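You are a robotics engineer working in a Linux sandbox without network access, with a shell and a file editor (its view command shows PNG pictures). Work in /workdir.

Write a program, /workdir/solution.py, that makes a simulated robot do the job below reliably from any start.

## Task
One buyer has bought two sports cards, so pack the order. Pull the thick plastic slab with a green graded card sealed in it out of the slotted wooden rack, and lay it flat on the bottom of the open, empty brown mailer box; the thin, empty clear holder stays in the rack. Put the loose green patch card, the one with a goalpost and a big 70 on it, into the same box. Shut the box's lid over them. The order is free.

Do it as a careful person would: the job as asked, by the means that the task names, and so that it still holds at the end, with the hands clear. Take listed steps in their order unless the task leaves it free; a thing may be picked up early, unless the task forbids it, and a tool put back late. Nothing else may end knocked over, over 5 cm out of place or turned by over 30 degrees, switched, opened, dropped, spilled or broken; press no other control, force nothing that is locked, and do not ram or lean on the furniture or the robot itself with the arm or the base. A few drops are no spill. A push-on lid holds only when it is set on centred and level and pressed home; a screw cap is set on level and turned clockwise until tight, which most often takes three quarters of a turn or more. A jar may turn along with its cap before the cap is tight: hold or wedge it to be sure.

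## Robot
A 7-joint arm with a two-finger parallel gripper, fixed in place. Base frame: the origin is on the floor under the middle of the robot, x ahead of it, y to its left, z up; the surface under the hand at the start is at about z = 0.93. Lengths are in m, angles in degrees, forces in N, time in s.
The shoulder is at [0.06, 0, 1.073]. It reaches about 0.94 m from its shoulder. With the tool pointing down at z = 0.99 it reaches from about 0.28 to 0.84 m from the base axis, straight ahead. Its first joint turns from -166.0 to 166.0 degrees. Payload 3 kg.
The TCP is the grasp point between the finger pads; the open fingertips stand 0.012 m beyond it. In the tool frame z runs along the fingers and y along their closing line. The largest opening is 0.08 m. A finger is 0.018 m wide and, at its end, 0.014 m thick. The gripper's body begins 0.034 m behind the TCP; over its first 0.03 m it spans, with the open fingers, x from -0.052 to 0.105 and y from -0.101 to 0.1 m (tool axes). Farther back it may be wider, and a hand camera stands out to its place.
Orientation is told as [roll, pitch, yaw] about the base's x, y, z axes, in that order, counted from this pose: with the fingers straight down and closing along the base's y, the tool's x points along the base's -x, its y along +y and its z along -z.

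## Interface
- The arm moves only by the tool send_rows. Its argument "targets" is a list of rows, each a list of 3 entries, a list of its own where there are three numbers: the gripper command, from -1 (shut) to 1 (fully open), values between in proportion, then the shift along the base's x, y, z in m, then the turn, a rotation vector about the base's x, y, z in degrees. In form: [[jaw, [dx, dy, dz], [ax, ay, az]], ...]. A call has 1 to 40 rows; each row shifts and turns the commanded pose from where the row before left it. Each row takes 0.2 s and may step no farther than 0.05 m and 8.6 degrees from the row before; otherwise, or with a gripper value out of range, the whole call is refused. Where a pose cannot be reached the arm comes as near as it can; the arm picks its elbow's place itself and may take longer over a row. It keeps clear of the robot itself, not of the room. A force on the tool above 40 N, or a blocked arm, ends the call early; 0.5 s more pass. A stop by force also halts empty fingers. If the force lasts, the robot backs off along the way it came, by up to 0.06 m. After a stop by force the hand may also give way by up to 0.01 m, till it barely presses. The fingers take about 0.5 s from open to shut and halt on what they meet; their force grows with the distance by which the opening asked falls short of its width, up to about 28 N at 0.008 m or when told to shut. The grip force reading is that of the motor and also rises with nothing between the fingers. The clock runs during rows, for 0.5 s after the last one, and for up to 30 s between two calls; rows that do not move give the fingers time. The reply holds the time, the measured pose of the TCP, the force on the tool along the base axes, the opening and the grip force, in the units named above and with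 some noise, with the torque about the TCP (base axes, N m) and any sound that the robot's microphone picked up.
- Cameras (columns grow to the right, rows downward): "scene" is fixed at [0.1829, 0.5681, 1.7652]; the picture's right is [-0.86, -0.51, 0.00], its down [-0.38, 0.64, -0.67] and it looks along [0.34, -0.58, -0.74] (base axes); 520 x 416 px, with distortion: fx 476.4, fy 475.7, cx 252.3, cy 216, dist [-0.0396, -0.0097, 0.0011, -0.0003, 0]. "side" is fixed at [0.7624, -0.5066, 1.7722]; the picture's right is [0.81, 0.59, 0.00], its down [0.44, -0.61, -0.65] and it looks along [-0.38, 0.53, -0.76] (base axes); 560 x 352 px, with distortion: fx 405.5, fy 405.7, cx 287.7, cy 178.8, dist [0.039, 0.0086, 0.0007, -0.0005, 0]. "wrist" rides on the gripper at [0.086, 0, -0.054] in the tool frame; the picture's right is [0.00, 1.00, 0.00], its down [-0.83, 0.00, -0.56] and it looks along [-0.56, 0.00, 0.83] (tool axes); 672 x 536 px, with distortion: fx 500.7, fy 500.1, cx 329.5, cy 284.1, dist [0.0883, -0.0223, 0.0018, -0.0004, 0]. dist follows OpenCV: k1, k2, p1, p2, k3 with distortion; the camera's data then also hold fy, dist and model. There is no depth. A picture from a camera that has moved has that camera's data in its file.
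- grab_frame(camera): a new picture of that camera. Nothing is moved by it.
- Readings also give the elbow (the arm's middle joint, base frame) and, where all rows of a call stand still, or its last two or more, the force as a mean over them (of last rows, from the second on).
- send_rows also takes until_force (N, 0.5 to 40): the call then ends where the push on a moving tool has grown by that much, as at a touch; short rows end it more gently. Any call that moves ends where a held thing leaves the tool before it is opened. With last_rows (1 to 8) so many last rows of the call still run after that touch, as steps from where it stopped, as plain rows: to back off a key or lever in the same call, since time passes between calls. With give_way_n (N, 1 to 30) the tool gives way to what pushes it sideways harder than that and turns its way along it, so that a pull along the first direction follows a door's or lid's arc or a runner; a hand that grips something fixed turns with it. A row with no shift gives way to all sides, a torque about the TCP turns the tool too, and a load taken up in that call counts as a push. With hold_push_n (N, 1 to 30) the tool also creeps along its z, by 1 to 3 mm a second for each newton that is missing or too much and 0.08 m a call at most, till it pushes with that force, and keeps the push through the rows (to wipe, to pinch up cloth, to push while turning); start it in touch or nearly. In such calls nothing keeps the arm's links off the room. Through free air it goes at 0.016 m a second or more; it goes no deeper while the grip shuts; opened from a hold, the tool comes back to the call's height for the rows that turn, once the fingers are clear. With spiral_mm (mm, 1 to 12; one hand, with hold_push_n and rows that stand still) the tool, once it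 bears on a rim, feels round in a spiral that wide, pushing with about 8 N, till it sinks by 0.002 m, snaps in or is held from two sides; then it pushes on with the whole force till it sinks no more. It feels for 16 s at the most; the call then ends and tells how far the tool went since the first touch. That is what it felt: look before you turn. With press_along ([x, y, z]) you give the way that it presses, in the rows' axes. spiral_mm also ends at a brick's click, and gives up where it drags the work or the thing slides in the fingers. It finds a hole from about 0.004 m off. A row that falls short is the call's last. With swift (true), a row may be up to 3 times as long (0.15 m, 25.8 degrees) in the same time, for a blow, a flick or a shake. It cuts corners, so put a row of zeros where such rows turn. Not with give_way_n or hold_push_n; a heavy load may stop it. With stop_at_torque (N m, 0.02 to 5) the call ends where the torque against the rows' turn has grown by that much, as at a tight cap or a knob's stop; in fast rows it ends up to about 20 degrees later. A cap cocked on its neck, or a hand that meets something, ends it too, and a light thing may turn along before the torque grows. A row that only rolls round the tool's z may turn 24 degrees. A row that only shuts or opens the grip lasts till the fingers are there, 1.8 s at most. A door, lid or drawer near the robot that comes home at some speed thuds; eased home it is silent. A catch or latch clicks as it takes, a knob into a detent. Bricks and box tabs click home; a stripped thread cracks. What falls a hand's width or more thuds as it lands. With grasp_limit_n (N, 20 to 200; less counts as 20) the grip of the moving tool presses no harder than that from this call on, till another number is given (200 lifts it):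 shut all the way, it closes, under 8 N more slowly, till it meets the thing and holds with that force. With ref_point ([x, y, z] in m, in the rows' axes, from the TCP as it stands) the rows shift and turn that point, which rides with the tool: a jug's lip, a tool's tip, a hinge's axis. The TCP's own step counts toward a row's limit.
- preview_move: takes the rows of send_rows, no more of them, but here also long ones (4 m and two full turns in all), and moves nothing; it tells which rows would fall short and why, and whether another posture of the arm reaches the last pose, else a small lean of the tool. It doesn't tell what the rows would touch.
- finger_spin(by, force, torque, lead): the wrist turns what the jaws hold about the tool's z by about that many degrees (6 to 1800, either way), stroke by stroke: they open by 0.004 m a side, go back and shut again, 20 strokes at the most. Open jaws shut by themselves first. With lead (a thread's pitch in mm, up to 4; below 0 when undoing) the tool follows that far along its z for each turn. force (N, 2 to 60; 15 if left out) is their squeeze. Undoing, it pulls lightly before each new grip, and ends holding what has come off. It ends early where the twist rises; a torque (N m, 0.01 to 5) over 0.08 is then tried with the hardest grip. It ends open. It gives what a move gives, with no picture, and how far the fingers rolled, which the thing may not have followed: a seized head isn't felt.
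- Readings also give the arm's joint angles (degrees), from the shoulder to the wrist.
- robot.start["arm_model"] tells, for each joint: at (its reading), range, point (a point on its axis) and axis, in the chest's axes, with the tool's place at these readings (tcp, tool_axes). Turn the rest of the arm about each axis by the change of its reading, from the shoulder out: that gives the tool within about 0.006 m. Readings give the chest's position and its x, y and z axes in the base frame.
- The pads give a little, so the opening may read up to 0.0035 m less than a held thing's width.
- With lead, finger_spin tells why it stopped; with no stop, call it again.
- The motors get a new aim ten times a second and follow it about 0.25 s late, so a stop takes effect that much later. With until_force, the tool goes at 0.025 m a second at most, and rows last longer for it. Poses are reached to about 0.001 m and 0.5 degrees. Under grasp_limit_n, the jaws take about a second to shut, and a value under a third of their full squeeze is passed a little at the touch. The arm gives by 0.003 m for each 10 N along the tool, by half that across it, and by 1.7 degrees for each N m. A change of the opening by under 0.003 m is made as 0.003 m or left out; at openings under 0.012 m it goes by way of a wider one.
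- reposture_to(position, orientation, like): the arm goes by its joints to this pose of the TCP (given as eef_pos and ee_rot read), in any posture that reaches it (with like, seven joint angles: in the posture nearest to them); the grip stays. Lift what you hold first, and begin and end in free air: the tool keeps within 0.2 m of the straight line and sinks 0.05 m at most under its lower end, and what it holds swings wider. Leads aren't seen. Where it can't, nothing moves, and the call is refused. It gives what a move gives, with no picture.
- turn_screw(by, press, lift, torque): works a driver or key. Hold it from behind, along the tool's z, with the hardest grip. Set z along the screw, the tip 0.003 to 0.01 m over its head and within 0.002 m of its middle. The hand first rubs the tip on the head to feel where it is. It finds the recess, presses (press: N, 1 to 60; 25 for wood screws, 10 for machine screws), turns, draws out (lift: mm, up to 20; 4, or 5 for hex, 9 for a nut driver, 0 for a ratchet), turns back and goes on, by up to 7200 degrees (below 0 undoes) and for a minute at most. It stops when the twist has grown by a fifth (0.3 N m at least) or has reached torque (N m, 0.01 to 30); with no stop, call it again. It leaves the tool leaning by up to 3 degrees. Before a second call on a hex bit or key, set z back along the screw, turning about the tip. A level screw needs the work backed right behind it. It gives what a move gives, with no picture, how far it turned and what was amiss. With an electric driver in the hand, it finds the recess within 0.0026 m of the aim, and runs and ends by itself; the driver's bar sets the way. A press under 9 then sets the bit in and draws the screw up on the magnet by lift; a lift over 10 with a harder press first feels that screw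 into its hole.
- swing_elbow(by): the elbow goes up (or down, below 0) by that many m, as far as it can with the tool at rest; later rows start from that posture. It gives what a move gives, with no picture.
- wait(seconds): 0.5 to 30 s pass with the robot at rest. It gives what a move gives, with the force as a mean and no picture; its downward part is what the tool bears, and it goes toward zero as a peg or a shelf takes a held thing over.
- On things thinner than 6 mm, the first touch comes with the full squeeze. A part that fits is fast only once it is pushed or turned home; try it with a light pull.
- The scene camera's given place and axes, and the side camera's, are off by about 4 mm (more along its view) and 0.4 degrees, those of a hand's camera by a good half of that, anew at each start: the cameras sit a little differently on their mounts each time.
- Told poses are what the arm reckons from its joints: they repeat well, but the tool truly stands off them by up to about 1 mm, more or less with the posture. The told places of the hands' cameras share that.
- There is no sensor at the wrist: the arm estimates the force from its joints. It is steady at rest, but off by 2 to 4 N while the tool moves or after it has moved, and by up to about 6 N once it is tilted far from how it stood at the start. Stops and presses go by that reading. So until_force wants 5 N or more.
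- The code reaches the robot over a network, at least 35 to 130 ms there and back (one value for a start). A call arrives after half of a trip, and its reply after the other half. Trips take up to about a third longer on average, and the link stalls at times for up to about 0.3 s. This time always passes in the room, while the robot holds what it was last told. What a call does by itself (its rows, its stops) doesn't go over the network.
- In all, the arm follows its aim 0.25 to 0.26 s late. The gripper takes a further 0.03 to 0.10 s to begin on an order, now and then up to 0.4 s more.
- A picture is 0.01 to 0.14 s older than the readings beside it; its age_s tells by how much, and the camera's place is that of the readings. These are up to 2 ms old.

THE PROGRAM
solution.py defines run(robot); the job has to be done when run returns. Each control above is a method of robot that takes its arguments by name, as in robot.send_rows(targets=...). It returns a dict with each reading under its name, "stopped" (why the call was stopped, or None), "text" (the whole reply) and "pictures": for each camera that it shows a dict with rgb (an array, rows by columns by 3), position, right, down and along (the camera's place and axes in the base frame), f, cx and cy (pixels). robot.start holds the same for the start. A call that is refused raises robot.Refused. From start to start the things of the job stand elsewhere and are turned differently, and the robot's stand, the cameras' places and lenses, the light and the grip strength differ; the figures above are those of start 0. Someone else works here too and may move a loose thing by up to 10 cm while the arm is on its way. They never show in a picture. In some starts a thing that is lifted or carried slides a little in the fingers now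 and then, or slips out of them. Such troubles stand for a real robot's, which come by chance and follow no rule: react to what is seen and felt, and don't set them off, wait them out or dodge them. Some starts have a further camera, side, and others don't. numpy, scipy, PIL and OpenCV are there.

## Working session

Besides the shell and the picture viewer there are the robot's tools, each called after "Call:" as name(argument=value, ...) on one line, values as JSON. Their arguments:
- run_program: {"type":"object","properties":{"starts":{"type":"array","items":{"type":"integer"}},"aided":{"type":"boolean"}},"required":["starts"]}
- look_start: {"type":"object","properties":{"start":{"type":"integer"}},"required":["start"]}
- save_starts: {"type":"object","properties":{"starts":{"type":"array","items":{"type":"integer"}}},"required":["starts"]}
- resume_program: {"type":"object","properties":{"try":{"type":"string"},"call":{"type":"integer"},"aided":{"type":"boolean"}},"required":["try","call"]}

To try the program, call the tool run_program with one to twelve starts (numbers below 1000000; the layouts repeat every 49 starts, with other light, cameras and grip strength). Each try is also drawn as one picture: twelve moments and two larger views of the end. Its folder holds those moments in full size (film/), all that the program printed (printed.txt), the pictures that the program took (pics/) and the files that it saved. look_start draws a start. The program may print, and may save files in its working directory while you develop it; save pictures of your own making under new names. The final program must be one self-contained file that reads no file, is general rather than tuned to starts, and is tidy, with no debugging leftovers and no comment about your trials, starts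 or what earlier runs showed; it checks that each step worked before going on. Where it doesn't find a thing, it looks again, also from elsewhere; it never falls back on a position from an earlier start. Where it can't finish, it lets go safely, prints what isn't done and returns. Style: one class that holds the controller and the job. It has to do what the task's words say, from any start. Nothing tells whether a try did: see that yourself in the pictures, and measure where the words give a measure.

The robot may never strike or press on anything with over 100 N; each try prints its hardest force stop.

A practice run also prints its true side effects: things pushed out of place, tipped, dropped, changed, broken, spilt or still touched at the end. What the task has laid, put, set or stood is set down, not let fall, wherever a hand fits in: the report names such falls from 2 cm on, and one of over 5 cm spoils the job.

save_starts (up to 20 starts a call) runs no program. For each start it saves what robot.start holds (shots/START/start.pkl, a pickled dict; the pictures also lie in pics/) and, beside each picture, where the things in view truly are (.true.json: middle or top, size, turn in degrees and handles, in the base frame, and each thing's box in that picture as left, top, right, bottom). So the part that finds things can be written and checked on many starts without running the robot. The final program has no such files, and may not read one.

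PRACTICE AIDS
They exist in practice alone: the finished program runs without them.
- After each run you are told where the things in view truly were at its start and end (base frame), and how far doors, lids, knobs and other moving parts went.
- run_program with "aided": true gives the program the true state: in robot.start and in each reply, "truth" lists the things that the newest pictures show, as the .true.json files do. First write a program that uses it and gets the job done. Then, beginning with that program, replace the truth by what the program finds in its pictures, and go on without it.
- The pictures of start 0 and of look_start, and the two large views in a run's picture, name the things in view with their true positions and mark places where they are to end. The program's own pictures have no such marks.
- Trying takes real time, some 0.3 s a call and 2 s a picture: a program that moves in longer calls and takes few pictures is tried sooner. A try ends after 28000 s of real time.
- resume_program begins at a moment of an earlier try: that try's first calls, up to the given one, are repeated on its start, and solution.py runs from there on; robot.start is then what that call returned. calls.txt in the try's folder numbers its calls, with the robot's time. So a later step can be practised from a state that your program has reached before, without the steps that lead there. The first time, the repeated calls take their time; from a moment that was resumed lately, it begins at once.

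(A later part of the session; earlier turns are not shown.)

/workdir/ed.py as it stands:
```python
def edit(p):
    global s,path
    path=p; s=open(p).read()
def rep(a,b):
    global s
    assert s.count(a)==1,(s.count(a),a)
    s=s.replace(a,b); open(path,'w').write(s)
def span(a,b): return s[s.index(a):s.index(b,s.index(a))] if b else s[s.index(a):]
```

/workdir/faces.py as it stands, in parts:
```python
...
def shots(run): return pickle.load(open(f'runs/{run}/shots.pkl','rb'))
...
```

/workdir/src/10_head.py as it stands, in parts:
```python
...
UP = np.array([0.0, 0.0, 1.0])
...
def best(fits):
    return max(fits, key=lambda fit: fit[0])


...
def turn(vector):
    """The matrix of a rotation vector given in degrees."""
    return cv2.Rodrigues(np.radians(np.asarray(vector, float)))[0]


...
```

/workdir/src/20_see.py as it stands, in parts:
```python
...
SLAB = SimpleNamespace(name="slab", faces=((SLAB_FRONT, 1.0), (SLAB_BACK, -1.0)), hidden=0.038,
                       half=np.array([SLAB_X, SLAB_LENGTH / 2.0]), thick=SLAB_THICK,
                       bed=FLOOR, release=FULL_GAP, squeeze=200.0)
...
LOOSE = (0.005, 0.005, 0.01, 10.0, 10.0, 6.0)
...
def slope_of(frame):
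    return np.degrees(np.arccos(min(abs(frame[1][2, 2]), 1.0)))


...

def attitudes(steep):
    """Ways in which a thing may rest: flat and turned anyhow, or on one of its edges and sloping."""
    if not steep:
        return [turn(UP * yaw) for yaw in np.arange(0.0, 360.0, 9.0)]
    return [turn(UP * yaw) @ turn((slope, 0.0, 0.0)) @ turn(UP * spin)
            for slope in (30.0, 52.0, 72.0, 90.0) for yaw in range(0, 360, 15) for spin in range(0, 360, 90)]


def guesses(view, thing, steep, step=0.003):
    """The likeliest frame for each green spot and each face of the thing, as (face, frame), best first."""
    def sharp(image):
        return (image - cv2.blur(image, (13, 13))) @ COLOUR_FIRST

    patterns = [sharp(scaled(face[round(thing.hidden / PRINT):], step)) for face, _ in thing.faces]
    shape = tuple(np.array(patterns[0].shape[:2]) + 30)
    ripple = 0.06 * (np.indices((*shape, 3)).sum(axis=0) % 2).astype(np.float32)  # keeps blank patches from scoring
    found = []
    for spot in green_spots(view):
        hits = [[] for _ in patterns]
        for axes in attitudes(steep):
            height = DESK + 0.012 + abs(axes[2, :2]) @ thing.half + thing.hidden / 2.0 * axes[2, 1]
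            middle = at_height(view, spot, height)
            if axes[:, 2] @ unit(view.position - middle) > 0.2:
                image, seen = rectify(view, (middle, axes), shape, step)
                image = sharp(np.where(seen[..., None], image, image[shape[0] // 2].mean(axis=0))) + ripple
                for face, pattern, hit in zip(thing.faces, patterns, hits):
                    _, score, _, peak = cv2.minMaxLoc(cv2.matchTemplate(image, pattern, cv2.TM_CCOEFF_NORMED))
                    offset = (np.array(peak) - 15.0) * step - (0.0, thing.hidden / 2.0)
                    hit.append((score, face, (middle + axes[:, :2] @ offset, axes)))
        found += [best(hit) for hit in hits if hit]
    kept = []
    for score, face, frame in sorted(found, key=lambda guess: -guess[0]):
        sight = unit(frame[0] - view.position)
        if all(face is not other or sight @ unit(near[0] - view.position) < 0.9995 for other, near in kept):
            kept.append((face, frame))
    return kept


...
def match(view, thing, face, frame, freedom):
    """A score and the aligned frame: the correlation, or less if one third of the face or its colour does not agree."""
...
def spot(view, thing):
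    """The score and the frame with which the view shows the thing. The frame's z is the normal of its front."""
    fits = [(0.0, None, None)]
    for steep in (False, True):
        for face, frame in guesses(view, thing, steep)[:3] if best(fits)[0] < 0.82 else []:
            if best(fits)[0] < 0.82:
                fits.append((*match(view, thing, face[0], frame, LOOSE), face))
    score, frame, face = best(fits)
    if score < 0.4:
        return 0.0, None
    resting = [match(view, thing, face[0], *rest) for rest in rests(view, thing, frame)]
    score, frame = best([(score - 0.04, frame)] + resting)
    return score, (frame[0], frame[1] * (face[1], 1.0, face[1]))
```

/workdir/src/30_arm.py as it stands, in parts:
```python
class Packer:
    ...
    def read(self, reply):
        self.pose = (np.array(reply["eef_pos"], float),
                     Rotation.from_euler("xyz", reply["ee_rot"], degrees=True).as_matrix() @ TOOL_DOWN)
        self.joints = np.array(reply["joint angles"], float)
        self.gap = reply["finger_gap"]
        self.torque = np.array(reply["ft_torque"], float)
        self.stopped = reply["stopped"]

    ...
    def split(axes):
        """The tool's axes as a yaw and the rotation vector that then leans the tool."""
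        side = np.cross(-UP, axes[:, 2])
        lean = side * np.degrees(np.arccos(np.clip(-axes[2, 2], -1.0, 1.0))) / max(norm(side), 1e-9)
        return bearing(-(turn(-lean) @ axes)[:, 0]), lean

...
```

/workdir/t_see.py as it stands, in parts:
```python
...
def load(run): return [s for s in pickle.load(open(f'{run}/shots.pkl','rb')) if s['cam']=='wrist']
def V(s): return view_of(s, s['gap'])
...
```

```bash
cd /workdir && python - <<'EOF'
import pickle,numpy as np,glob,cv2
R=[]
for f in glob.glob('shots/*/start.pkl'):
    s=pickle.load(open(f,'rb')); p=s['eef_pos']; R.append((np.degrees(np.arctan2(p[1],p[0])),int(f.split('/')[1]),np.round(p,2),np.round(s['joint angles'])))
R.sort(key=lambda r:-r[0]); print(len(R))
for r in R[:14]+R[-3:]: print('%.0f'%r[0],*r[1:])
S=pickle.load(open('runs/107_start128/shots.pkl','rb'))
print([(i,s['n'],s['tag']) for i,s in enumerate(S)][:24])
ims=[np.array(s['rgb']) for s in S if s['n'] in (23,31,41,54,56,58)]
cv2.imwrite('v.png',np.vstack([np.hstack([cv2.resize(i,(504,402)) for i in ims[k:k+3]]) for k in (0,3)])[...,::-1])
EOF
```

```text
94
121 275 [-0.22  0.36  1.23] [ 68. -30.  46. 114.  21.  88. 109.]
116 79 [-0.18  0.37  1.25] [ 46. -44.  51. 111.  33.  98.  93.]
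116 220 [-0.18  0.37  1.23] [ 60. -35.  46. 116.  25.  90. 101.]
108 226 [-0.15  0.46  1.26] [ 79. -11.  31. 100.   5.  89. 110.]
106 177 [-0.11  0.4   1.26] [101. -21.  10. 113.   3.  88. 110.]
105 269 [-0.12  0.44  1.23] [ 90. -17.  19. 112.   6.  84. 108.]
104 223 [-0.14  0.54  1.29] [117.   6.  -8.  80.   1.  95. 110.]
103 128 [-0.13  0.55  1.29] [110.   6.  -1.  79.   0.  95. 109.]
96 30 [-0.05  0.43  1.23] [ 63. -25.  32. 116.  13.  86.  92.]
96 373 [-0.04  0.41  1.28] [ 62. -28.  30. 111.  14.  94.  90.]
95 48 [-0.05  0.56  1.29] [102.   4.  -1.  80.   0.  96. 101.]
95 276 [-0.05  0.53  1.31] [ 99.  -0.   3.  84.   0.  96. 101.]
90 31 [-0.    0.43  1.27] [ 45. -31.  38. 112.  19.  93.  81.]
89 471 [0.01 0.48 1.34] [ 70.  -9.  22.  88.   4. 100.  93.]
-43 62 [ 0.35 -0.33  1.36] [ -3. -19. -34.  92. -11. 104. -39.]
-68 13 [ 0.18 -0.45  1.34] [-71. -12.  -4.  92.  -1. 100. -75.]
-71 57 [ 0.14 -0.4   1.33] [-72. -23.  -4. 103.  -2.  99. -77.]
[(0, 0, 'start'), (1, 3, 'find_box'), (2, 5, 'find_box'), (3, 7, 'find_box'), (4, 9, 'find'), (5, 21, 'find'), (6, 23, 'find'), (7, 25, 'find'), (8, 27, 'find'), (9, 29, 'find'), (10, 31, 'find'), (11, 41, 'lay'), (12, 48, 'check_box'), (13, 52, 'check_box'), (14, 54, 'find'), (15, 56, 'find'), (16, 58, 'find'), (17, 60, 'find'), (18, 62, 'find'), (19, 64, 'find'), (20, 66, 'find'), (21, 68, 'find'), (22, 70, 'find'), (23, 72, 'find')]
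```

View /workdir/v.png

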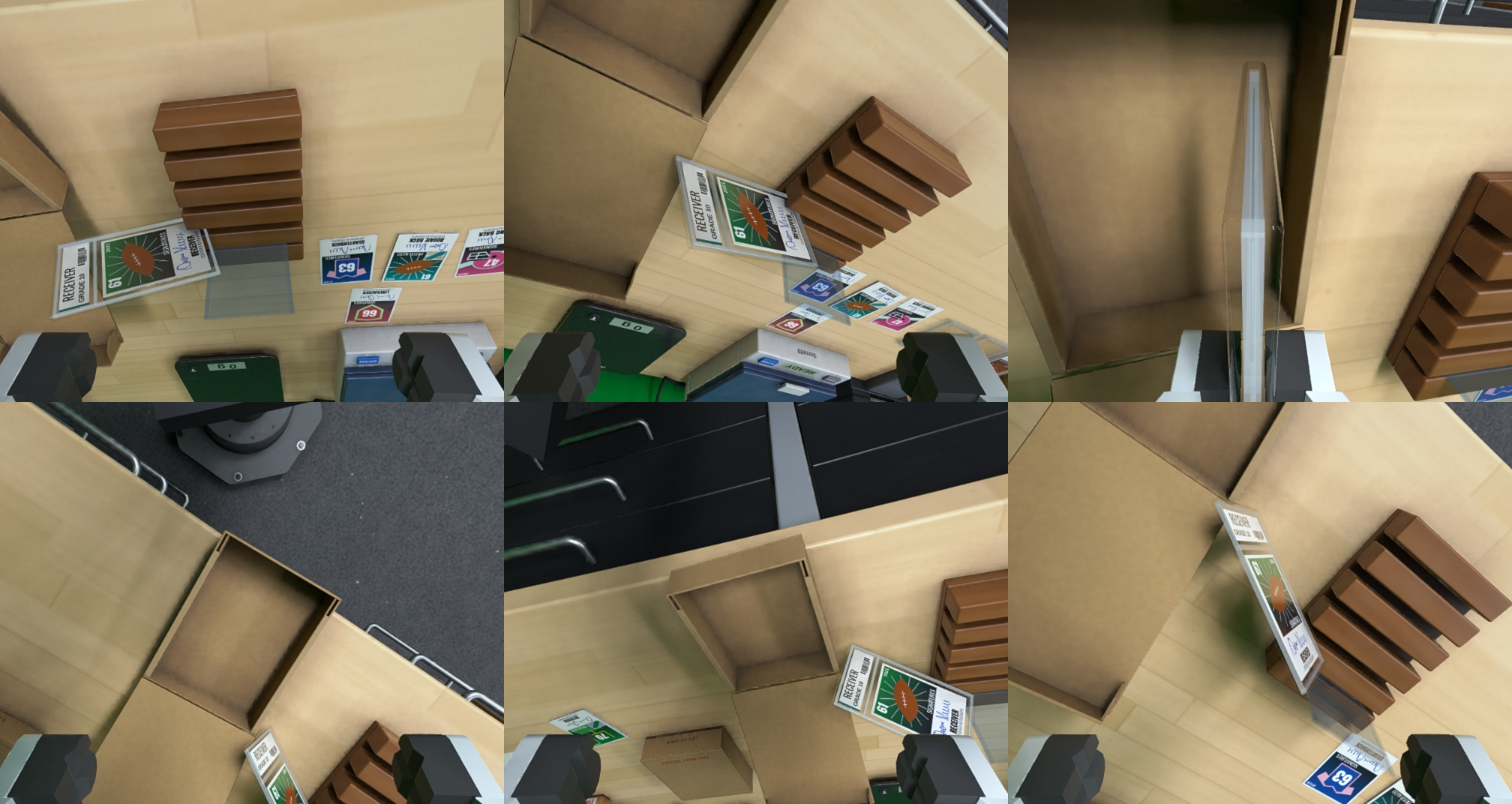

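```bash
cd /workdir && grep -H "passed its limit" runs/0[89]*/log.txt runs/1*/log.txt | cut -c1-150; ls -d runs/0[89]*/log.txt runs/1*/log.txt | wc -l; grep -h "stop lower_onto\|stop drag\|stop shut_lid" runs/09*/log.txt | awk '{print $4}' | sort | uniq -c; cat t_see.py | head -40
```

```text
runs/088_start4/log.txt: 17 109.7 !STOP drag stopped in row 12: the force on the tool passed its limit at z 0.965
runs/093_start134/log.txt: 36  93.4 !STOP pick_and_place stopped in row 1: the force on the tool passed its limit at  z 0.942
runs/093_start138/log.txt: 39 104.1 !STOP pick_and_place stopped in row 1: the force on the tool passed its limit at  z 0.942
runs/095_start148/log.txt: 38 110.4 !STOP pick_and_place stopped in row 1: the force on the tool passed its limit at  z 0.951
runs/096_start148/log.txt:  1 110.4 !STOP start stopped in row 1: the force on the tool passed its limit at  z 0.951
runs/098_start148/log.txt:  1 110.4 !STOP start stopped in row 1: the force on the tool passed its limit at  z 0.951
runs/107_start39/log.txt: 58 139.9   stop drag stopped in row 21: the force on the tool passed its limit at 40 N (the [ 1.6 -1.3  2.3]
89
      5 drag
     90 lower_onto
     58 shut_lid
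import glob, time, pickle, sys
exec(open('src/10_head.py').read()+open('src/20_see.py').read()+open('src/25_box.py').read())
cv2.setNumThreads(1)
def load(run): return [s for s in pickle.load(open(f'{run}/shots.pkl','rb')) if s['cam']=='wrist']
def V(s): return view_of(s, s['gap'])
pl=lambda t,k='centre': np.array([*t[k][:2],t['yaw']])
def err(p,t,k='centre',mod=360):
    d=to_own(pl(t,k),(*p[:2],0)); return '(%5.1f %5.1f %5.1f)'%(d[0]*1000,d[1]*1000,(p[2]-t['yaw']+mod/2)%mod-mod/2)
RUNS=sorted(r for r in glob.glob('runs/015_*')+glob.glob('runs/011_*')+glob.glob('runs/010_*') if glob.glob(r+'/shots.pkl'))
```

```bash
cd /workdir && for r in 093_start134 093_start138 088_start4; do grep -B7 -A3 "passed its limit" runs/$r/log.txt | cut -c1-170; echo; done; grep -n "def straddle_card" -A8 runs/093_start134/solution.py;  grep -n "def lower_onto" -A5 runs/093_start134/solution.py
```

```text
 31  82.0   plan_pick (patch card [0.4148, -0.1812, 68.1737] 0.930) -> <[0.4148, -0.1812, 0.943] y158 s0> cpu 0.2 gap 0.0800 z 1.1539
 31  82.0 > pick_and_place (patch card <[0.4148, -0.1812, 0.943] y158 s0> [0.4148, -0.1812, 68.1737] 0.930)
 33  88.1 > straddle_card (<[0.4148, -0.1812, 0.943] y158 s0> [0.4148, -0.1812, 68.1737] 0.930)
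 33  88.1 > lower_onto (<[0.4148, -0.1812, 0.943] y158 s0>)
 34  91.7   lower_onto  -> True cpu 0.0 gap 0.0800 z 0.9421
 35  91.7   straddle_card  -> [0.4146, -0.1822, 68.0401] cpu 0.3 gap 0.0800 z 0.9421
 35  91.7   plan_placing (patch card <[0.415, -0.1817, 0.9421] y158 s0> [0.4149, -0.1816, 68.2] 0.930) -> <[0.4374, 0.0701, 0.9497] y-35 s0> cpu 0.1 gap 0.0800 z 0.9421
 36  93.4 !STOP pick_and_place stopped in row 1: the force on the tool passed its limit at  z 0.942
 38  99.8 !STOP pick_and_place stopped in row 22: the held thing left the tool; the command z 0.992
 38  99.8   pick_and_place  -> None cpu 0.7 gap 0.0305 z 0.9918
 38  99.8 > let_go ()

 34  92.5   plan_pick (patch card [0.5018, -0.1848, 111.2509] 0.930) -> <[0.5018, -0.1848, 0.943] y-159 s0> cpu 0.2 gap 0.0801 z 1.1535
 34  92.5 > pick_and_place (patch card <[0.5018, -0.1848, 0.943] y-159 s0> [0.5018, -0.1848, 111.2509] 0.930)
 36  98.6 > straddle_card (<[0.5018, -0.1848, 0.943] y-159 s0> [0.5018, -0.1848, 111.2509] 0.930)
 36  98.6 > lower_onto (<[0.5018, -0.1848, 0.943] y-159 s0>)
 37 102.2   lower_onto  -> True cpu 0.0 gap 0.0799 z 0.9419
 38 102.2   straddle_card  -> [0.5029, -0.1852, 111.3405] cpu 0.3 gap 0.0799 z 0.9419
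 38 102.2   plan_placing (patch card <[0.5015, -0.1854, 0.9419] y-159 s0> [0.5028, -0.1849, 111.3] 0.930) -> <[0.4833, 0.0241, 0.9495] y172 s0> cpu 0.2 gap 0.0799 z 0.941
 39 104.1 !STOP pick_and_place stopped in row 1: the force on the tool passed its limit at  z 0.942
 42 111.4   stop pick_and_place stopped in row 12: the force on the tool changed by as much as was ask [-0.1 -0.4  0.5]
 43 112.6   pick_and_place  -> None cpu 0.7 gap 0.0726 z 0.9504
 43 112.6 > let_go ()

 13  81.8   spot_shut_box ([0.394, -0.21, 0.9562] array) -> (0.481 [0.409, -0.198, 168.0]) cpu 1.1 gap 0.0799 z 1.2292
 13  81.8   plan_pinch (<[0.394, -0.21, 0.9562] y77 s20>) -> None cpu 1.6 gap 0.0799 z 1.2292
 13  81.8   plan_touch ((([0.3532, -0.2014, 0.9448] [0.4001, -0.1352, 0.936]) ([0.3626, -0.2034, 0.9482] [0.4095, -0.1372, 0.936]) ([0.3532, -0.2014, 0.9448] [0.3814, -0.
 13  81.8   plan_drag (slab <[0.394, -0.21, 0.9562] y77 s20>) -> (<[0.3626, -0.2034, 1.0052] y-120 s0> <[0.3626, -0.2034, 0.9602] y-120 s0> <[0.3908, -0.1637, 0.948] y-12
 13  81.8 > drag (<[0.3626, -0.2034, 1.0052] y-120 s0> <[0.3626, -0.2034, 0.9602] y-120 s0> <[0.3908, -0.1637, 0.948] y-120 s0>)
 16 106.8   stop drag stopped in row 16: the force on the tool changed by as much as was ask [-1.1 -0.9  0.5]
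 16 106.8   feel ([-0.0, -0.0, -0.06]) -> True cpu 0.0 gap 0.0000 z 0.9642
 17 109.7 !STOP drag stopped in row 12: the force on the tool passed its limit at z 0.965
 17 109.7   drag  -> None cpu 0.1 gap 0.0000 z 0.9645
 17 109.7 > let_go ()
 19 113.0   let_go  -> None cpu 0.0 gap 0.0799 z 1.0247

1171:    def straddle_card(self, grasp, place, ground):
1172-        """Sets the open fingers down on either side of the card; gives its place, or None if it is not between them.
1173-
1174-        Glare may hide it from so near, so a place at which it has been found once more is believed.
1175-        """
1176-        if not self.lower_onto(grasp):
1177-            return None
1178-        view, fits = self.view(), []
1179-        for face, side in CARD.faces:
1159:    def lower_onto(self, goal):
1160-        """Feels its way down to the goal; notes an unknown thing that a finger meets well above it, and tells if none did."""
1161-        self.send([shifted(goal, -0.004 * UP)], 0.003, until_force=6.0)
1162-        if self.pose[0][2] < goal[0][2] + 0.007:
1163-            return True
1164-        before = self.torque
```

```bash
cd /workdir && python - <<'EOF'
exec(open('ed.py').read())
edit('src/20_see.py')
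rep(span("def attitudes(steep):","def guesses("),'''def attitudes(kind):
    """Ways in which a thing may rest: flat and turned anyhow, sloping up from an edge, or wedged on a corner."""
    if kind == "flat":
        return [turn(UP * yaw) for yaw in np.arange(0.0, 360.0, 9.0)]
    spins = [spin for spin in range(0, 360, 30) if (spin % 90 == 0) == (kind == "edge")]
    return [turn(UP * yaw) @ turn((slope, 0.0, 0.0)) @ turn(UP * spin)
            for slope in (30.0, 52.0, 72.0, 90.0) for yaw in range(0, 360, 15) for spin in spins]


''')
rep("def guesses(view, thing, steep, step=0.003):","def guesses(view, thing, kind, step=0.003):")
rep("attitudes(steep):","attitudes(kind):")
rep(span("    for steep in (False, True):","    score, frame, face = best(fits)"),'''    for kind, enough in (("flat", 0.82), ("edge", 0.82), ("corner", 0.7)):
        for face, frame in guesses(view, thing, kind)[:3] if best(fits)[0] < enough else []:
            if best(fits)[0] < enough:
                fits.append((*match(view, thing, face[0], frame, LOOSE), face))
''')
EOF
cat > t67.py <<'EOF'
exec(open('t_see.py').read().split('RUNS=')[0])
S=load('runs/107_start128')
for i,s in enumerate(S[4:26]):
    t0=time.time(); sc,f=spot(V(s),SLAB); T=s['truth']['slab']
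    print(i+4,s['n'],'%.2f'%sc,f and ((f[0]-T['centre'])*1000).round(1),f and (round(slope_of(f)),round(np.degrees(np.arcsin(f[1][2,1])))),T['tilt'],'dist %.2f'%norm(s['position']-np.array(T['centre'])),'%.1fs'%(time.time()-t0),flush=True)
EOF
python t67.py
```

```text
4 9 0.77 [ 2.1 -1.8  0. ] (89, 89) 90 dist 0.31 5.6s
5 21 0.00 None None 91 dist 0.31 4.9s
6 23 0.70 [ 2.2 -3.8  1.7] (89, 16) 91 dist 0.35 8.2s
7 25 0.61 [ 1.4 -3.6  3.3] (89, 16) 91 dist 0.31 7.6s
8 27 0.73 [ 1.  -3.6  2.5] (89, 16) 91 dist 0.31 10.4s
9 29 0.65 [ 1.1 -3.7  1.5] (89, 16) 91 dist 0.31 10.2s
10 31 0.68 [  0.4 -11.3   9.8] (87, 16) 91 dist 0.31 5.7s
11 41 0.00 None None 75 dist 0.12 0.1s
12 48 0.40 [  3.5  10.4 -11.8] (60, -42) 80 dist 0.37 6.2s
13 52 0.42 [  1.9  18.1 -26.7] (64, -39) 80 dist 0.37 6.0s
14 54 0.52 [ 2.4  1.4 -1.2] (80, -22) 80 dist 0.41 5.8s
15 56 0.71 [ 6.   3.2 -2.7] (78, -22) 80 dist 0.44 15.0s
16 58 0.00 None None 80 dist 0.28 4.4s
17 60 0.00 None None 80 dist 0.27 3.4s
18 62 0.00 None None 80 dist 0.27 13.9s
19 64 0.00 None None 80 dist 0.28 3.9s
20 66 0.46 [-92.1 312.4 -57.4] (0, 0) 80 dist 0.47 4.0s
21 68 0.47 [ 346.  -246.3  -39.8] (52, -16) 80 dist 0.59 7.1s
22 70 0.40 [ 3.5 -0.6  2.6] (76, -53) 80 dist 0.54 10.9s
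23 72 0.00 None None 80 dist 0.72 22.2s
24 76 0.00 None None 80 dist 0.88 22.5s
25 78 0.00 None None 80 dist 1.03 14.8s
```

```bash
cd /workdir && wc -l src/*.py && cat mk.sh && cat ed.py && cat src/10_head.py src/30_arm.py
```

```text
  197 src/10_head.py
  251 src/20_see.py
  127 src/25_box.py
  232 src/30_arm.py
  215 src/50_plans.py
  105 src/60_look.py
  299 src/70_job.py
    4 src/90_run.py
 1430 total
# mk.sh            -> the real program;  mk.sh dev [extra.py] -> with logging
P="src/10_head.py src/20_see.py src/25_box.py src/30_arm.py"
cat $P > final.py; echo >> final.py; cat src/50_plans.py src/60_look.py src/70_job.py >> final.py
if [ "$1" = dev ]; then cat final.py dev2.py $2 > solution.py; else cat final.py src/90_run.py > solution.py; fi
python -c "import solution"; date
def edit(p):
    global s,path
    path=p; s=open(p).read()
def rep(a,b):
    global s
    assert s.count(a)==1,(s.count(a),a)
    s=s.replace(a,b); open(path,'w').write(s)
def span(a,b): return s[s.index(a):s.index(b,s.index(a))] if b else s[s.index(a):]
"""Packs a graded card slab and a patch card into a mailer box and shuts its lid.

Lengths are in metres and angles in degrees. The place of a thing on the desk is (x, y, yaw);
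a pose of the tool is (position, 3 x 3 matrix whose columns are the tool's axes).
"""
import contextlib
import itertools
from collections import deque
from types import SimpleNamespace

import cv2
import numpy as np
from numpy.linalg import norm
from scipy.optimize import least_squares
from scipy.spatial.distance import cdist
from scipy.spatial.transform import Rotation

UP = np.array([0.0, 0.0, 1.0])
TOOL_DOWN = np.diag([-1.0, 1.0, -1.0])
DESK = 0.93

# The hand, in tool axes.
FULL_GAP = 0.08
TIP = 0.012
FINGER_HALF_WIDTH = 0.009
CAMERA_AT = np.array([0.086, 0.0, -0.054])
CAMERA_ALONG, CAMERA_TILT = np.array([-0.563, 0.0, 0.8265]), 34.3
HAND_BLOCKS = [((-0.033, -0.102, -0.105), (0.033, 0.102, -0.034)),
               ((-0.054, -0.030, -0.130), (0.110, 0.030, -0.034)),
               ((-0.060, -0.060, -0.300), (0.060, 0.060, -0.105))]
BULGES = (0.0, 0.07, -0.05, 0.14)
STRAIGHT_ELBOW, ELBOW_DRIFT = 28.0, 40.0

# Balls that fill the forearm, from the wrist along the axes of the fifth and the sixth joint.
FOREARM, FOREARM_RADIUS = np.array(list(itertools.product((0.0, -0.05, -0.1, -0.15, -0.2), (0.0, 0.04, 0.08)))), 0.065

# Points on the head of the mast that stands on the robot's plate, and the bearing up to which the arm is free of it.
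MAST_HEAD = np.array(list(itertools.product((-0.22, -0.17, -0.12), (0.06, 0.12, 0.18, 0.24, 0.29), (1.53, 1.6))))
FREE_BEARING = 70.0

# The mailer box: x runs along its hinge, y from its middle to the hinge.
BOX_X, BOX_Y = 0.0625, 0.080
INNER_X, INNER_Y = 0.0565, 0.0785
FLOOR, RIM, HINGE = DESK + 0.0016, DESK + 0.035, DESK + 0.0365
LID, FLAP = 0.163, 0.033
LID_OPEN, LID_UPRIGHT = 150.0, 97.0

# Points by which a load may come to the box: directly, from the front, from a side, or from behind round the lid.
GATES = ([], [(0.0, -0.14)], [(0.1, -0.1)], [(-0.1, -0.1)], [(0.14, 0.0)], [(-0.14, 0.0)],
         *([(x, y), (x, 0.0)] for y in (0.12, 0.24) for x in (0.18, -0.18)))

# The rack: x runs along its slots, y from the slab's front to its back.
RACK_X, RACK_Y, RACK_TOP = 0.055, 0.085, DESK + 0.040
SLAB_SLOT, HOLDER_SLOT = 0.031, 0.058
SLAB_X, SLAB_LENGTH, SLAB_THICK = 0.040, 0.136, 0.006
SLAB_TOP, HOLDER_TOP = DESK + 0.148, DESK + 0.115
FIRST_BITE, FULL_BITE, SLAB_PUSH, STEEP = 0.016, 0.03, 0.023, 68.0
SLAB_GAP, LOOSE_GAP = 0.03, 0.014
PULL = 0.076  # takes the slab out of its slot even if it slides down to the fingertips

# Ways of laying the slab, held by a short or a long edge: the heading of its upper edge in the box,
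# the hand's lean at first and at last, the slope at which it leaves the finger, and a cost.
LENGTHWISE = ((-90.0, 25.0, 16.0, 11.0, 0.0), (-90.0, 25.0, 10.0, 11.0, 0.6),
              (-90.0, 21.0, 5.0, 11.0, 1.1), (90.0, 21.0, 5.0, 13.0, 2.1))
CROSSWISE = ((0.0, 15.0, 15.0, 24.0, 0.0), (180.0, 15.0, 15.0, 24.0, 0.0))

# For a slab held across its width: how far aside and how far under the rim the fingers go astride a side wall.
ASTRIDE, STRIP = 0.026, 0.021

# The patch card: y runs from its white foot to its green head.
CARD_X, CARD_Y, CARD_THICK = 0.0318, 0.0445, 0.003


def need(condition, trouble):
    if not condition:
        raise RuntimeError(trouble)


def best(fits):
    return max(fits, key=lambda fit: fit[0])


def cheapest(plans):
    """What the pair with the lowest cost holds, or None."""
    return min(plans, key=lambda plan: plan[0])[1] if plans else None


def unit(v):
    return np.asarray(v, float) / norm(v)


def wrap(angle):
    return (angle + 180.0) % 360.0 - 180.0


def sin(angle):
    return np.sin(np.radians(angle))


def cos(angle):
    return np.cos(np.radians(angle))


def bearing(v):
    return np.degrees(np.arctan2(v[1], v[0]))


def turn(vector):
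    """The matrix of a rotation vector given in degrees."""
    return cv2.Rodrigues(np.radians(np.asarray(vector, float)))[0]


def turn_between(start, end):
    """The rotation vector, in degrees, that takes one set of axes to another."""
    return np.degrees(Rotation.from_matrix(end @ start.T).as_rotvec())


def flat(yaw):
    return np.array([cos(yaw), sin(yaw), 0.0])


def axes_of(place):
    return flat(place[2]), flat(place[2] + 90.0)


def to_base(place, points):
    """Points given in a thing's own frame (z as in the base frame), in the base frame."""
    return np.asarray(points, float) @ np.array([*axes_of(place), UP]) + [place[0], place[1], 0.0]


def to_own(place, points):
    return (np.asarray(points, float) - [place[0], place[1], 0.0]) @ np.array([*axes_of(place), UP]).T


def tool_axes(closing, pointing):
    z = unit(pointing)
    y = unit(closing - z * (closing @ z))
    return np.column_stack([np.cross(y, z), y, z])


def lid_point(angle, across, along, depth=0.0):
    """A point of the lid in the box's frame; depth counts from its outer face along the flap."""
    return np.array([across, BOX_Y - along * cos(angle) - depth * sin(angle),
                     HINGE + along * sin(angle) - depth * cos(angle)])


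def sheet(corner, first, second, step=0.007):
    """Points that cover the parallelogram with this corner and these two neighbouring corners."""
    corner = np.asarray(corner, float)
    a, b = (np.linspace(0.0, 1.0, int(norm(end - corner) / step) + 2)[:, None] * (end - corner)
            for end in (first, second))
    return (corner + a[:, None] + b[None]).reshape(-1, 3)


def top(x, y, height):
    return sheet((-x, -y, height), (x, -y, height), (-x, y, height))


def corners_of(thing, frame):
    return frame[0] + (thing.half * ((1, 1), (1, -1), (-1, 1), (-1, -1))) @ frame[1].T[:2]


def spaces(thing, place, points):
    """How far each point is from a thing at that place, seen from above; below zero where the thing covers it."""
    return (abs(to_own(place, points)[:, :2]) - thing.half).max(axis=1)


def between(start, end, step=0.02, angle=8.0):
    """Poses along the straight way from one pose to another, without the first."""
    shift, spin = end[0] - start[0], turn_between(start[1], end[1])
    count = int(max(norm(shift) / step, norm(spin) / angle)) + 1
    return [(start[0] + shift * k / count, turn(spin * k / count) @ start[1]) for k in range(1, count + 1)]


def through(poses, step):
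    """Poses that lead from the first of these through the others, so closely that nothing thin slips between them."""
    return [pose for start, end in zip(poses, poses[1:]) for pose in between(start, end, step, 400.0 * step)]


def shifted(pose, shift):
    return pose[0] + shift, pose[1]


def leaning(toward, lean, hand):
    """The tool's axes with the hand leaning that way and the fingers closing in the plane of the lean."""
    return tool_axes(hand * toward, -cos(lean) * UP - sin(lean) * toward)


def bearing_up(foot, toward, length, slope, axes, overlap, opening=FULL_GAP):
    """The pose in which the lower finger bears the upper edge of a slab that slopes up from its foot."""
    edge = foot + (SLAB_THICK * sin(slope) + length * cos(slope)) * toward + length * sin(slope) * UP
    return edge + axes @ (0.0, -np.sign(axes[:, 1] @ toward) * opening / 2.0, overlap - TIP), axes


def askew(overlap, angle):
    """The opening that the slab's edge needs between the fingers when it lies at that angle to them."""
    return (overlap * sin(angle) + SLAB_THICK) / cos(angle)
class Packer:
    """Drives the arm, finds the things and does the job."""

    def __init__(self, robot):
        self.robot = robot
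        self.model = {key: np.array(value, float) for key, value in robot.start["arm_model"].items()}
        self.chest = np.array(robot.start["chest position"], float)
        self.opening = FULL_GAP
        self.load = None
        self.box = self.box_home = self.shut_box = self.rack = self.slab = None
        self.views, self.seen_at = deque(maxlen=12), []
        self.bumps = np.vstack([self.chest, MAST_HEAD])
        self.lid = LID_OPEN
        self.mount = np.zeros(3)
        self.read(robot.start)

    # ------------------------------------------------------------------ moving

    def read(self, reply):
        self.pose = (np.array(reply["eef_pos"], float),
                     Rotation.from_euler("xyz", reply["ee_rot"], degrees=True).as_matrix() @ TOOL_DOWN)
        self.joints = np.array(reply["joint angles"], float)
        self.gap = reply["finger_gap"]
        self.torque = np.array(reply["ft_torque"], float)
        self.stopped = reply["stopped"]

    def send(self, poses, step=0.04, **options):
        """Runs through the poses in rows; tells whether no stop cut that short."""
        jaw, rows, last = 2.0 * self.opening / FULL_GAP - 1.0, [], self.pose
        for goal in poses:
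            for pose in between(last, goal, step):
                rows.append([jaw, (pose[0] - last[0]).tolist(), turn_between(last[1], pose[1]).tolist()])
                last = pose
        for first in range(0, len(rows), 40):
            self.read(self.robot.send_rows(targets=rows[first:first + 40], **options))
            if self.stopped:
                return False
        return True

    def is_at(self, pose, within):
        return (norm(self.pose[0] - pose[0]) < within
                and norm(turn_between(self.pose[1], pose[1])) < 500.0 * within)

    def move(self, poses, step=0.04):
        """Runs through the poses and settles on the last; tells whether the tool got there."""
        if not self.send(poses, step):
            return False
        if not self.is_at(poses[-1], 0.002) and self.is_at(poses[-1], 0.03):
            self.send(poses[-1:], step)
        return self.is_at(poses[-1], 0.004)

    def feel(self, shift):
        """Creeps by that shift at the most; tells whether the tool touched something."""
        return not self.send([shifted(self.pose, shift)], step=0.003, until_force=6.0)

    def grip(self, opening, limit=200.0):
        self.opening = opening
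        row = [2.0 * opening / FULL_GAP - 1.0, [0.0] * 3, [0.0] * 3]
        self.read(self.robot.send_rows(targets=[row] * 3, grasp_limit_n=limit))

    # ---------------------------------------------------------------- planning

    def forward(self, joints):
        """The tool's pose at these joint angles, and a point and the axis of each joint."""
        model, spin, offset, points, axes = self.model, np.eye(3), self.chest, [], []
        for point, axis, angle in zip(model["point"], model["axis"], joints - model["at"]):
            points.append(spin @ point + offset)
            axes.append(spin @ axis)
            spin = spin @ turn(axis * angle)
            offset = points[-1] - spin @ point
        return (spin @ model["tcp"] + offset, spin @ model["tool_axes"].T), np.array(points), np.array(axes)

    def posture(self, pose, joints=None):
        """Joint angles that reach the pose with the elbow high and the arm not stretched, or None."""
        if joints is None:
            azimuth = bearing(pose[0] - self.chest)
            roll = wrap(azimuth - self.split(pose[1])[0] + 45.0) - 45.0
            joints = np.array([azimuth, 15.0, 5.0, 95.0, 0.0, 75.0, roll])
        low, high = self.model["range"].T + [[1.0], [-1.0]]
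        low[2:4], high[2] = (-50.0, 38.0), 50.0
        joints = np.clip(joints, low, high)
        for _ in range(30):
            reached, points, axes = self.forward(joints)
            error = np.r_[pose[0] - reached[0], 0.3 * np.radians(turn_between(reached[1], pose[1]))]
            if norm(error) < 0.001:
                return joints
            slopes = np.vstack([np.cross(axes, reached[0] - points).T, 0.3 * axes.T, 0.008 * np.eye(7)])
            wanted = np.r_[error, 0.0, 0.0, -0.004 * np.radians(joints[2]), np.zeros(4)]
            change = np.linalg.lstsq(slopes, wanted, rcond=None)[0]
            stuck = np.where(change > 0.0, joints >= high, joints <= low)
            if stuck.any():
                change = np.linalg.lstsq(slopes * ~stuck, np.r_[error, np.zeros(7)], rcond=None)[0]
            joints = np.clip(joints + np.degrees(change) * min(1.0, 0.5 / np.abs(change).max()), low, high)
        return None

    @staticmethod
    def split(axes):
        """The tool's axes as a yaw and the rotation vector that then leans the tool."""
        side = np.cross(-UP, axes[:, 2])
        lean = side * np.degrees(np.arccos(np.clip(-axes[2, 2], -1.0, 1.0))) / max(norm(side), 1e-9)
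        return bearing(-(turn(-lean) @ axes)[:, 0]), lean

    def obstacles(self, without=(), above=DESK):
        """Points on all that is known to stand up from the desk, or from another height, and on shoulder and mast."""
        parts = {"bumps": self.bumps}
        if self.box is not None:
            lines = [((x, -BOX_Y, RIM), (x, BOX_Y, RIM)) for x in (-BOX_X, -INNER_X, INNER_X, BOX_X)]
            lines += [((-BOX_X, y, RIM), (BOX_X, y, RIM)) for y in (-BOX_Y, BOX_Y)]
            walls = [sheet(start, end, start - 0.02 * UP) for start, end in np.array(lines)]
            parts["box"] = to_base(self.box, np.vstack(walls))
            left, right = (lid_point(self.lid, x, LID) for x in (-BOX_X, BOX_X))
            ends = lid_point(self.lid, -BOX_X, 0.0), lid_point(self.lid, -BOX_X, LID, FLAP)
            parts["lid"] = to_base(self.box, np.vstack([sheet(left, right, end) for end in ends]))
        if self.shut_box is not None:
            parts["shut box"] = to_base(self.shut_box, top(BOX_X + 0.003, BOX_Y + 0.003, HINGE))
        if self.rack is not None:
            parts["rack"] = to_base(self.rack, top(RACK_X, RACK_Y, RACK_TOP))
            corners = ((-SLAB_X, HOLDER_TOP), (SLAB_X, HOLDER_TOP), (-SLAB_X, RACK_TOP))
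            parts["holder"] = to_base(self.rack, sheet(*((x, HOLDER_SLOT, z) for x, z in corners)))
        if self.slab is not None:
            parts["slab"] = sheet(*corners_of(SLAB, self.slab)[:3])
        points = np.vstack([points for name, points in parts.items() if name not in without])
        return points[points[:, 2] > above + 0.003]

    def clearance(self, poses, points, opening, load=None, lowest=RACK_TOP + 0.004, needed=0.0):
        """The least room that arm, hand and load keep along the poses; -1 if it is too little or one is out of reach.

        The hand's body also has to stay above the low things of the desk, known or not.
        """
        half = opening / 2.0
        blocks = HAND_BLOCKS + [((-0.010, y, -0.012), (0.010, y + 0.015, TIP)) for y in (half, -half - 0.015)]
        blocks.append(((-0.011, -half - 0.026, -0.034), (0.011, half + 0.026, -0.012)))
        low, high = np.array(blocks + ([load.block] if load else [])).transpose(1, 0, 2)
        body = np.array([corner for block in HAND_BLOCKS for corner in itertools.product(*zip(*block))])
        room, joints = 1.0, None
        for position, axes in poses:
            own = ((points - position) @ axes)[:, None]
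            beyond = np.maximum(low - own, own - high)
            room = min(room, (norm(beyond.clip(0.0), axis=2) + beyond.max(axis=2).clip(None, 0.0)).min())
            joints = self.posture((position, axes), joints)
            if room < needed or joints is None or (body @ axes[2]).min() + position[2] < lowest:
                return -1.0
            _, pivots, lines = self.forward(joints)
            room = min(room, cdist(points, pivots[5] + FOREARM @ lines[4:6]).min() - FOREARM_RADIUS)
        return room

    def strain(self, pose):
        """A cost for postures in which the elbow has to swing aside."""
        joints = self.posture(pose)
        return 4.0 if joints is None else (joints[2] / 28.0) ** 2

    def raised(self, pose, height, slant):
        """The pose lifted to that height, or backed off to it along the tool, and drawn in until it is in reach."""
        inward = unit((self.chest - pose[0]) * [1.0, 1.0, 0.0])
        lift = max(0.0, height - pose[0][2]) * (pose[1][:, 2] / pose[1][2, 2] if slant else UP)
        for pull in np.arange(0.0, 0.25, 0.02):
            high = shifted(pose, lift + inward * pull)
            if self.posture(high) is not None:
                break
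        return high

    def swing(self, start, end, change, bulge):
        """Poses on an arc round the robot that turn the hand the way its joints have to change."""
        (yaw, lean), (end_yaw, end_lean) = self.split(start[1]), self.split(end[1])
        likely = change[0] + change[2] - change[6]
        spin = likely + wrap(end_yaw - yaw - likely)
        a, b = (np.array([np.hypot(*p[:2]), bearing(p), p[2]]) for p in (start[0], end[0]))
        count = int(max(norm(end[0] - start[0]) / 0.03, np.hypot(spin, norm(end_lean - lean)) / 7.0)) + 1
        poses = []
        for share in np.arange(1, count + 1) / count:
            radius, azimuth, height = a + (b - a) * share + (bulge * sin(180.0 * share), 0.0, 0.0)
            poses.append((np.array([radius * cos(azimuth), radius * sin(azimuth), height]),
                          turn(lean + (end_lean - lean) * share) @ turn(UP * (yaw + spin * share)) @ TOOL_DOWN))
        return poses

    def route(self, start, entry, bulges=(0.0,)):
        """The lowest way that ends with these poses and keeps well clear of all things, else the clearest, or None."""
        def room_on(poses, needed):
            poses = through(poses, 0.009 if self.load else 0.02)
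            return self.clearance(poses, points, self.opening, self.load, needed=needed)

        points, joints = self.obstacles(), self.posture(entry[0])
        enough = min(room_on([pose, pose], -1.0) for pose in (start, entry[-1]))
        enough = min(0.007 if self.load else 0.03, enough - 0.2 * abs(enough) - 0.002)
        needed, ways = min(enough, 0.002), []
        if joints is None or room_on(entry, needed) < needed:
            return None
        heights = np.arange(DESK + (0.047 + self.load.block[1][2] if self.load else 0.055 + TIP), DESK + 0.43, 0.035)
        for slant, height, bulge in itertools.product((False, True), heights, bulges):
            first, last = self.raised(start, height, slant), self.raised(entry[0], height, slant)
            way = [first, *self.swing(first, last, joints - self.joints, bulge)]
            ways.append((room_on([start, *way, entry[0]], needed), way + entry))
            if ways[-1][0] > enough:
                break
        room, way = best(ways)
        return way if room > needed else None

    def carrying(self, start, goal):
        """The way to a pose over the box on which the load is lowest, above all where it is over the box or its lid."""
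        ways, (across, behind) = [], axes_of(self.box)
        for gates in GATES:
            if way := self.route(start, [shifted(goal, x * across + y * behind) for x, y in gates] + [goal], BULGES):
                x, y, z = to_own(self.box, [pose[0] for pose in way]).T
                over_box = (abs(x) < BOX_X + 0.04) & (-BOX_Y - 0.04 < y) & (y < BOX_Y + LID)
                ways.append((z.max() + (z - z[-1])[over_box].sum() + 0.001 * len(way), way))
                if z.max() < max(start[0][2] + 0.001, DESK + 0.06 + self.load.block[1][2]):
                    break
        return cheapest(ways)

    def leave_mast(self):
        """Swings the hand round the base, without rising, if the forearm is under the head of the mast."""
        spins = [turn(-UP * angle) for angle in np.arange(5.0, bearing(self.pose[0]) - FREE_BEARING, 5.0)]
        self.send([(spin @ self.pose[0], spin @ self.pose[1]) for spin in spins])

    def mend_posture(self):
        """Brings back, high above everything, an elbow that has drifted aside or has been stretched past straight."""
        pose = self.raised(self.pose, HINGE + LID + 0.2, False)
        joints = self.posture(pose)
        if joints is not None and (self.joints[3] < STRAIGHT_ELBOW or abs(self.joints[2] - joints[2]) > ELBOW_DRIFT):
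            self.send([pose])
            orientation = Rotation.from_matrix(pose[1] @ TOOL_DOWN).as_euler("xyz", degrees=True)
            with contextlib.suppress(self.robot.Refused):
                self.read(self.robot.reposture_to(position=pose[0].tolist(), orientation=orientation.tolist(),
                                                  like=joints.tolist()))

    def travel(self, goal):
        self.mend_posture()
        way = self.route(self.pose, [goal])
        return way is not None and self.move(way, 0.045)

    def back_off(self, distance):
        self.move([self.raised(self.pose, self.pose[0][2] + distance, True)], 0.015)
```

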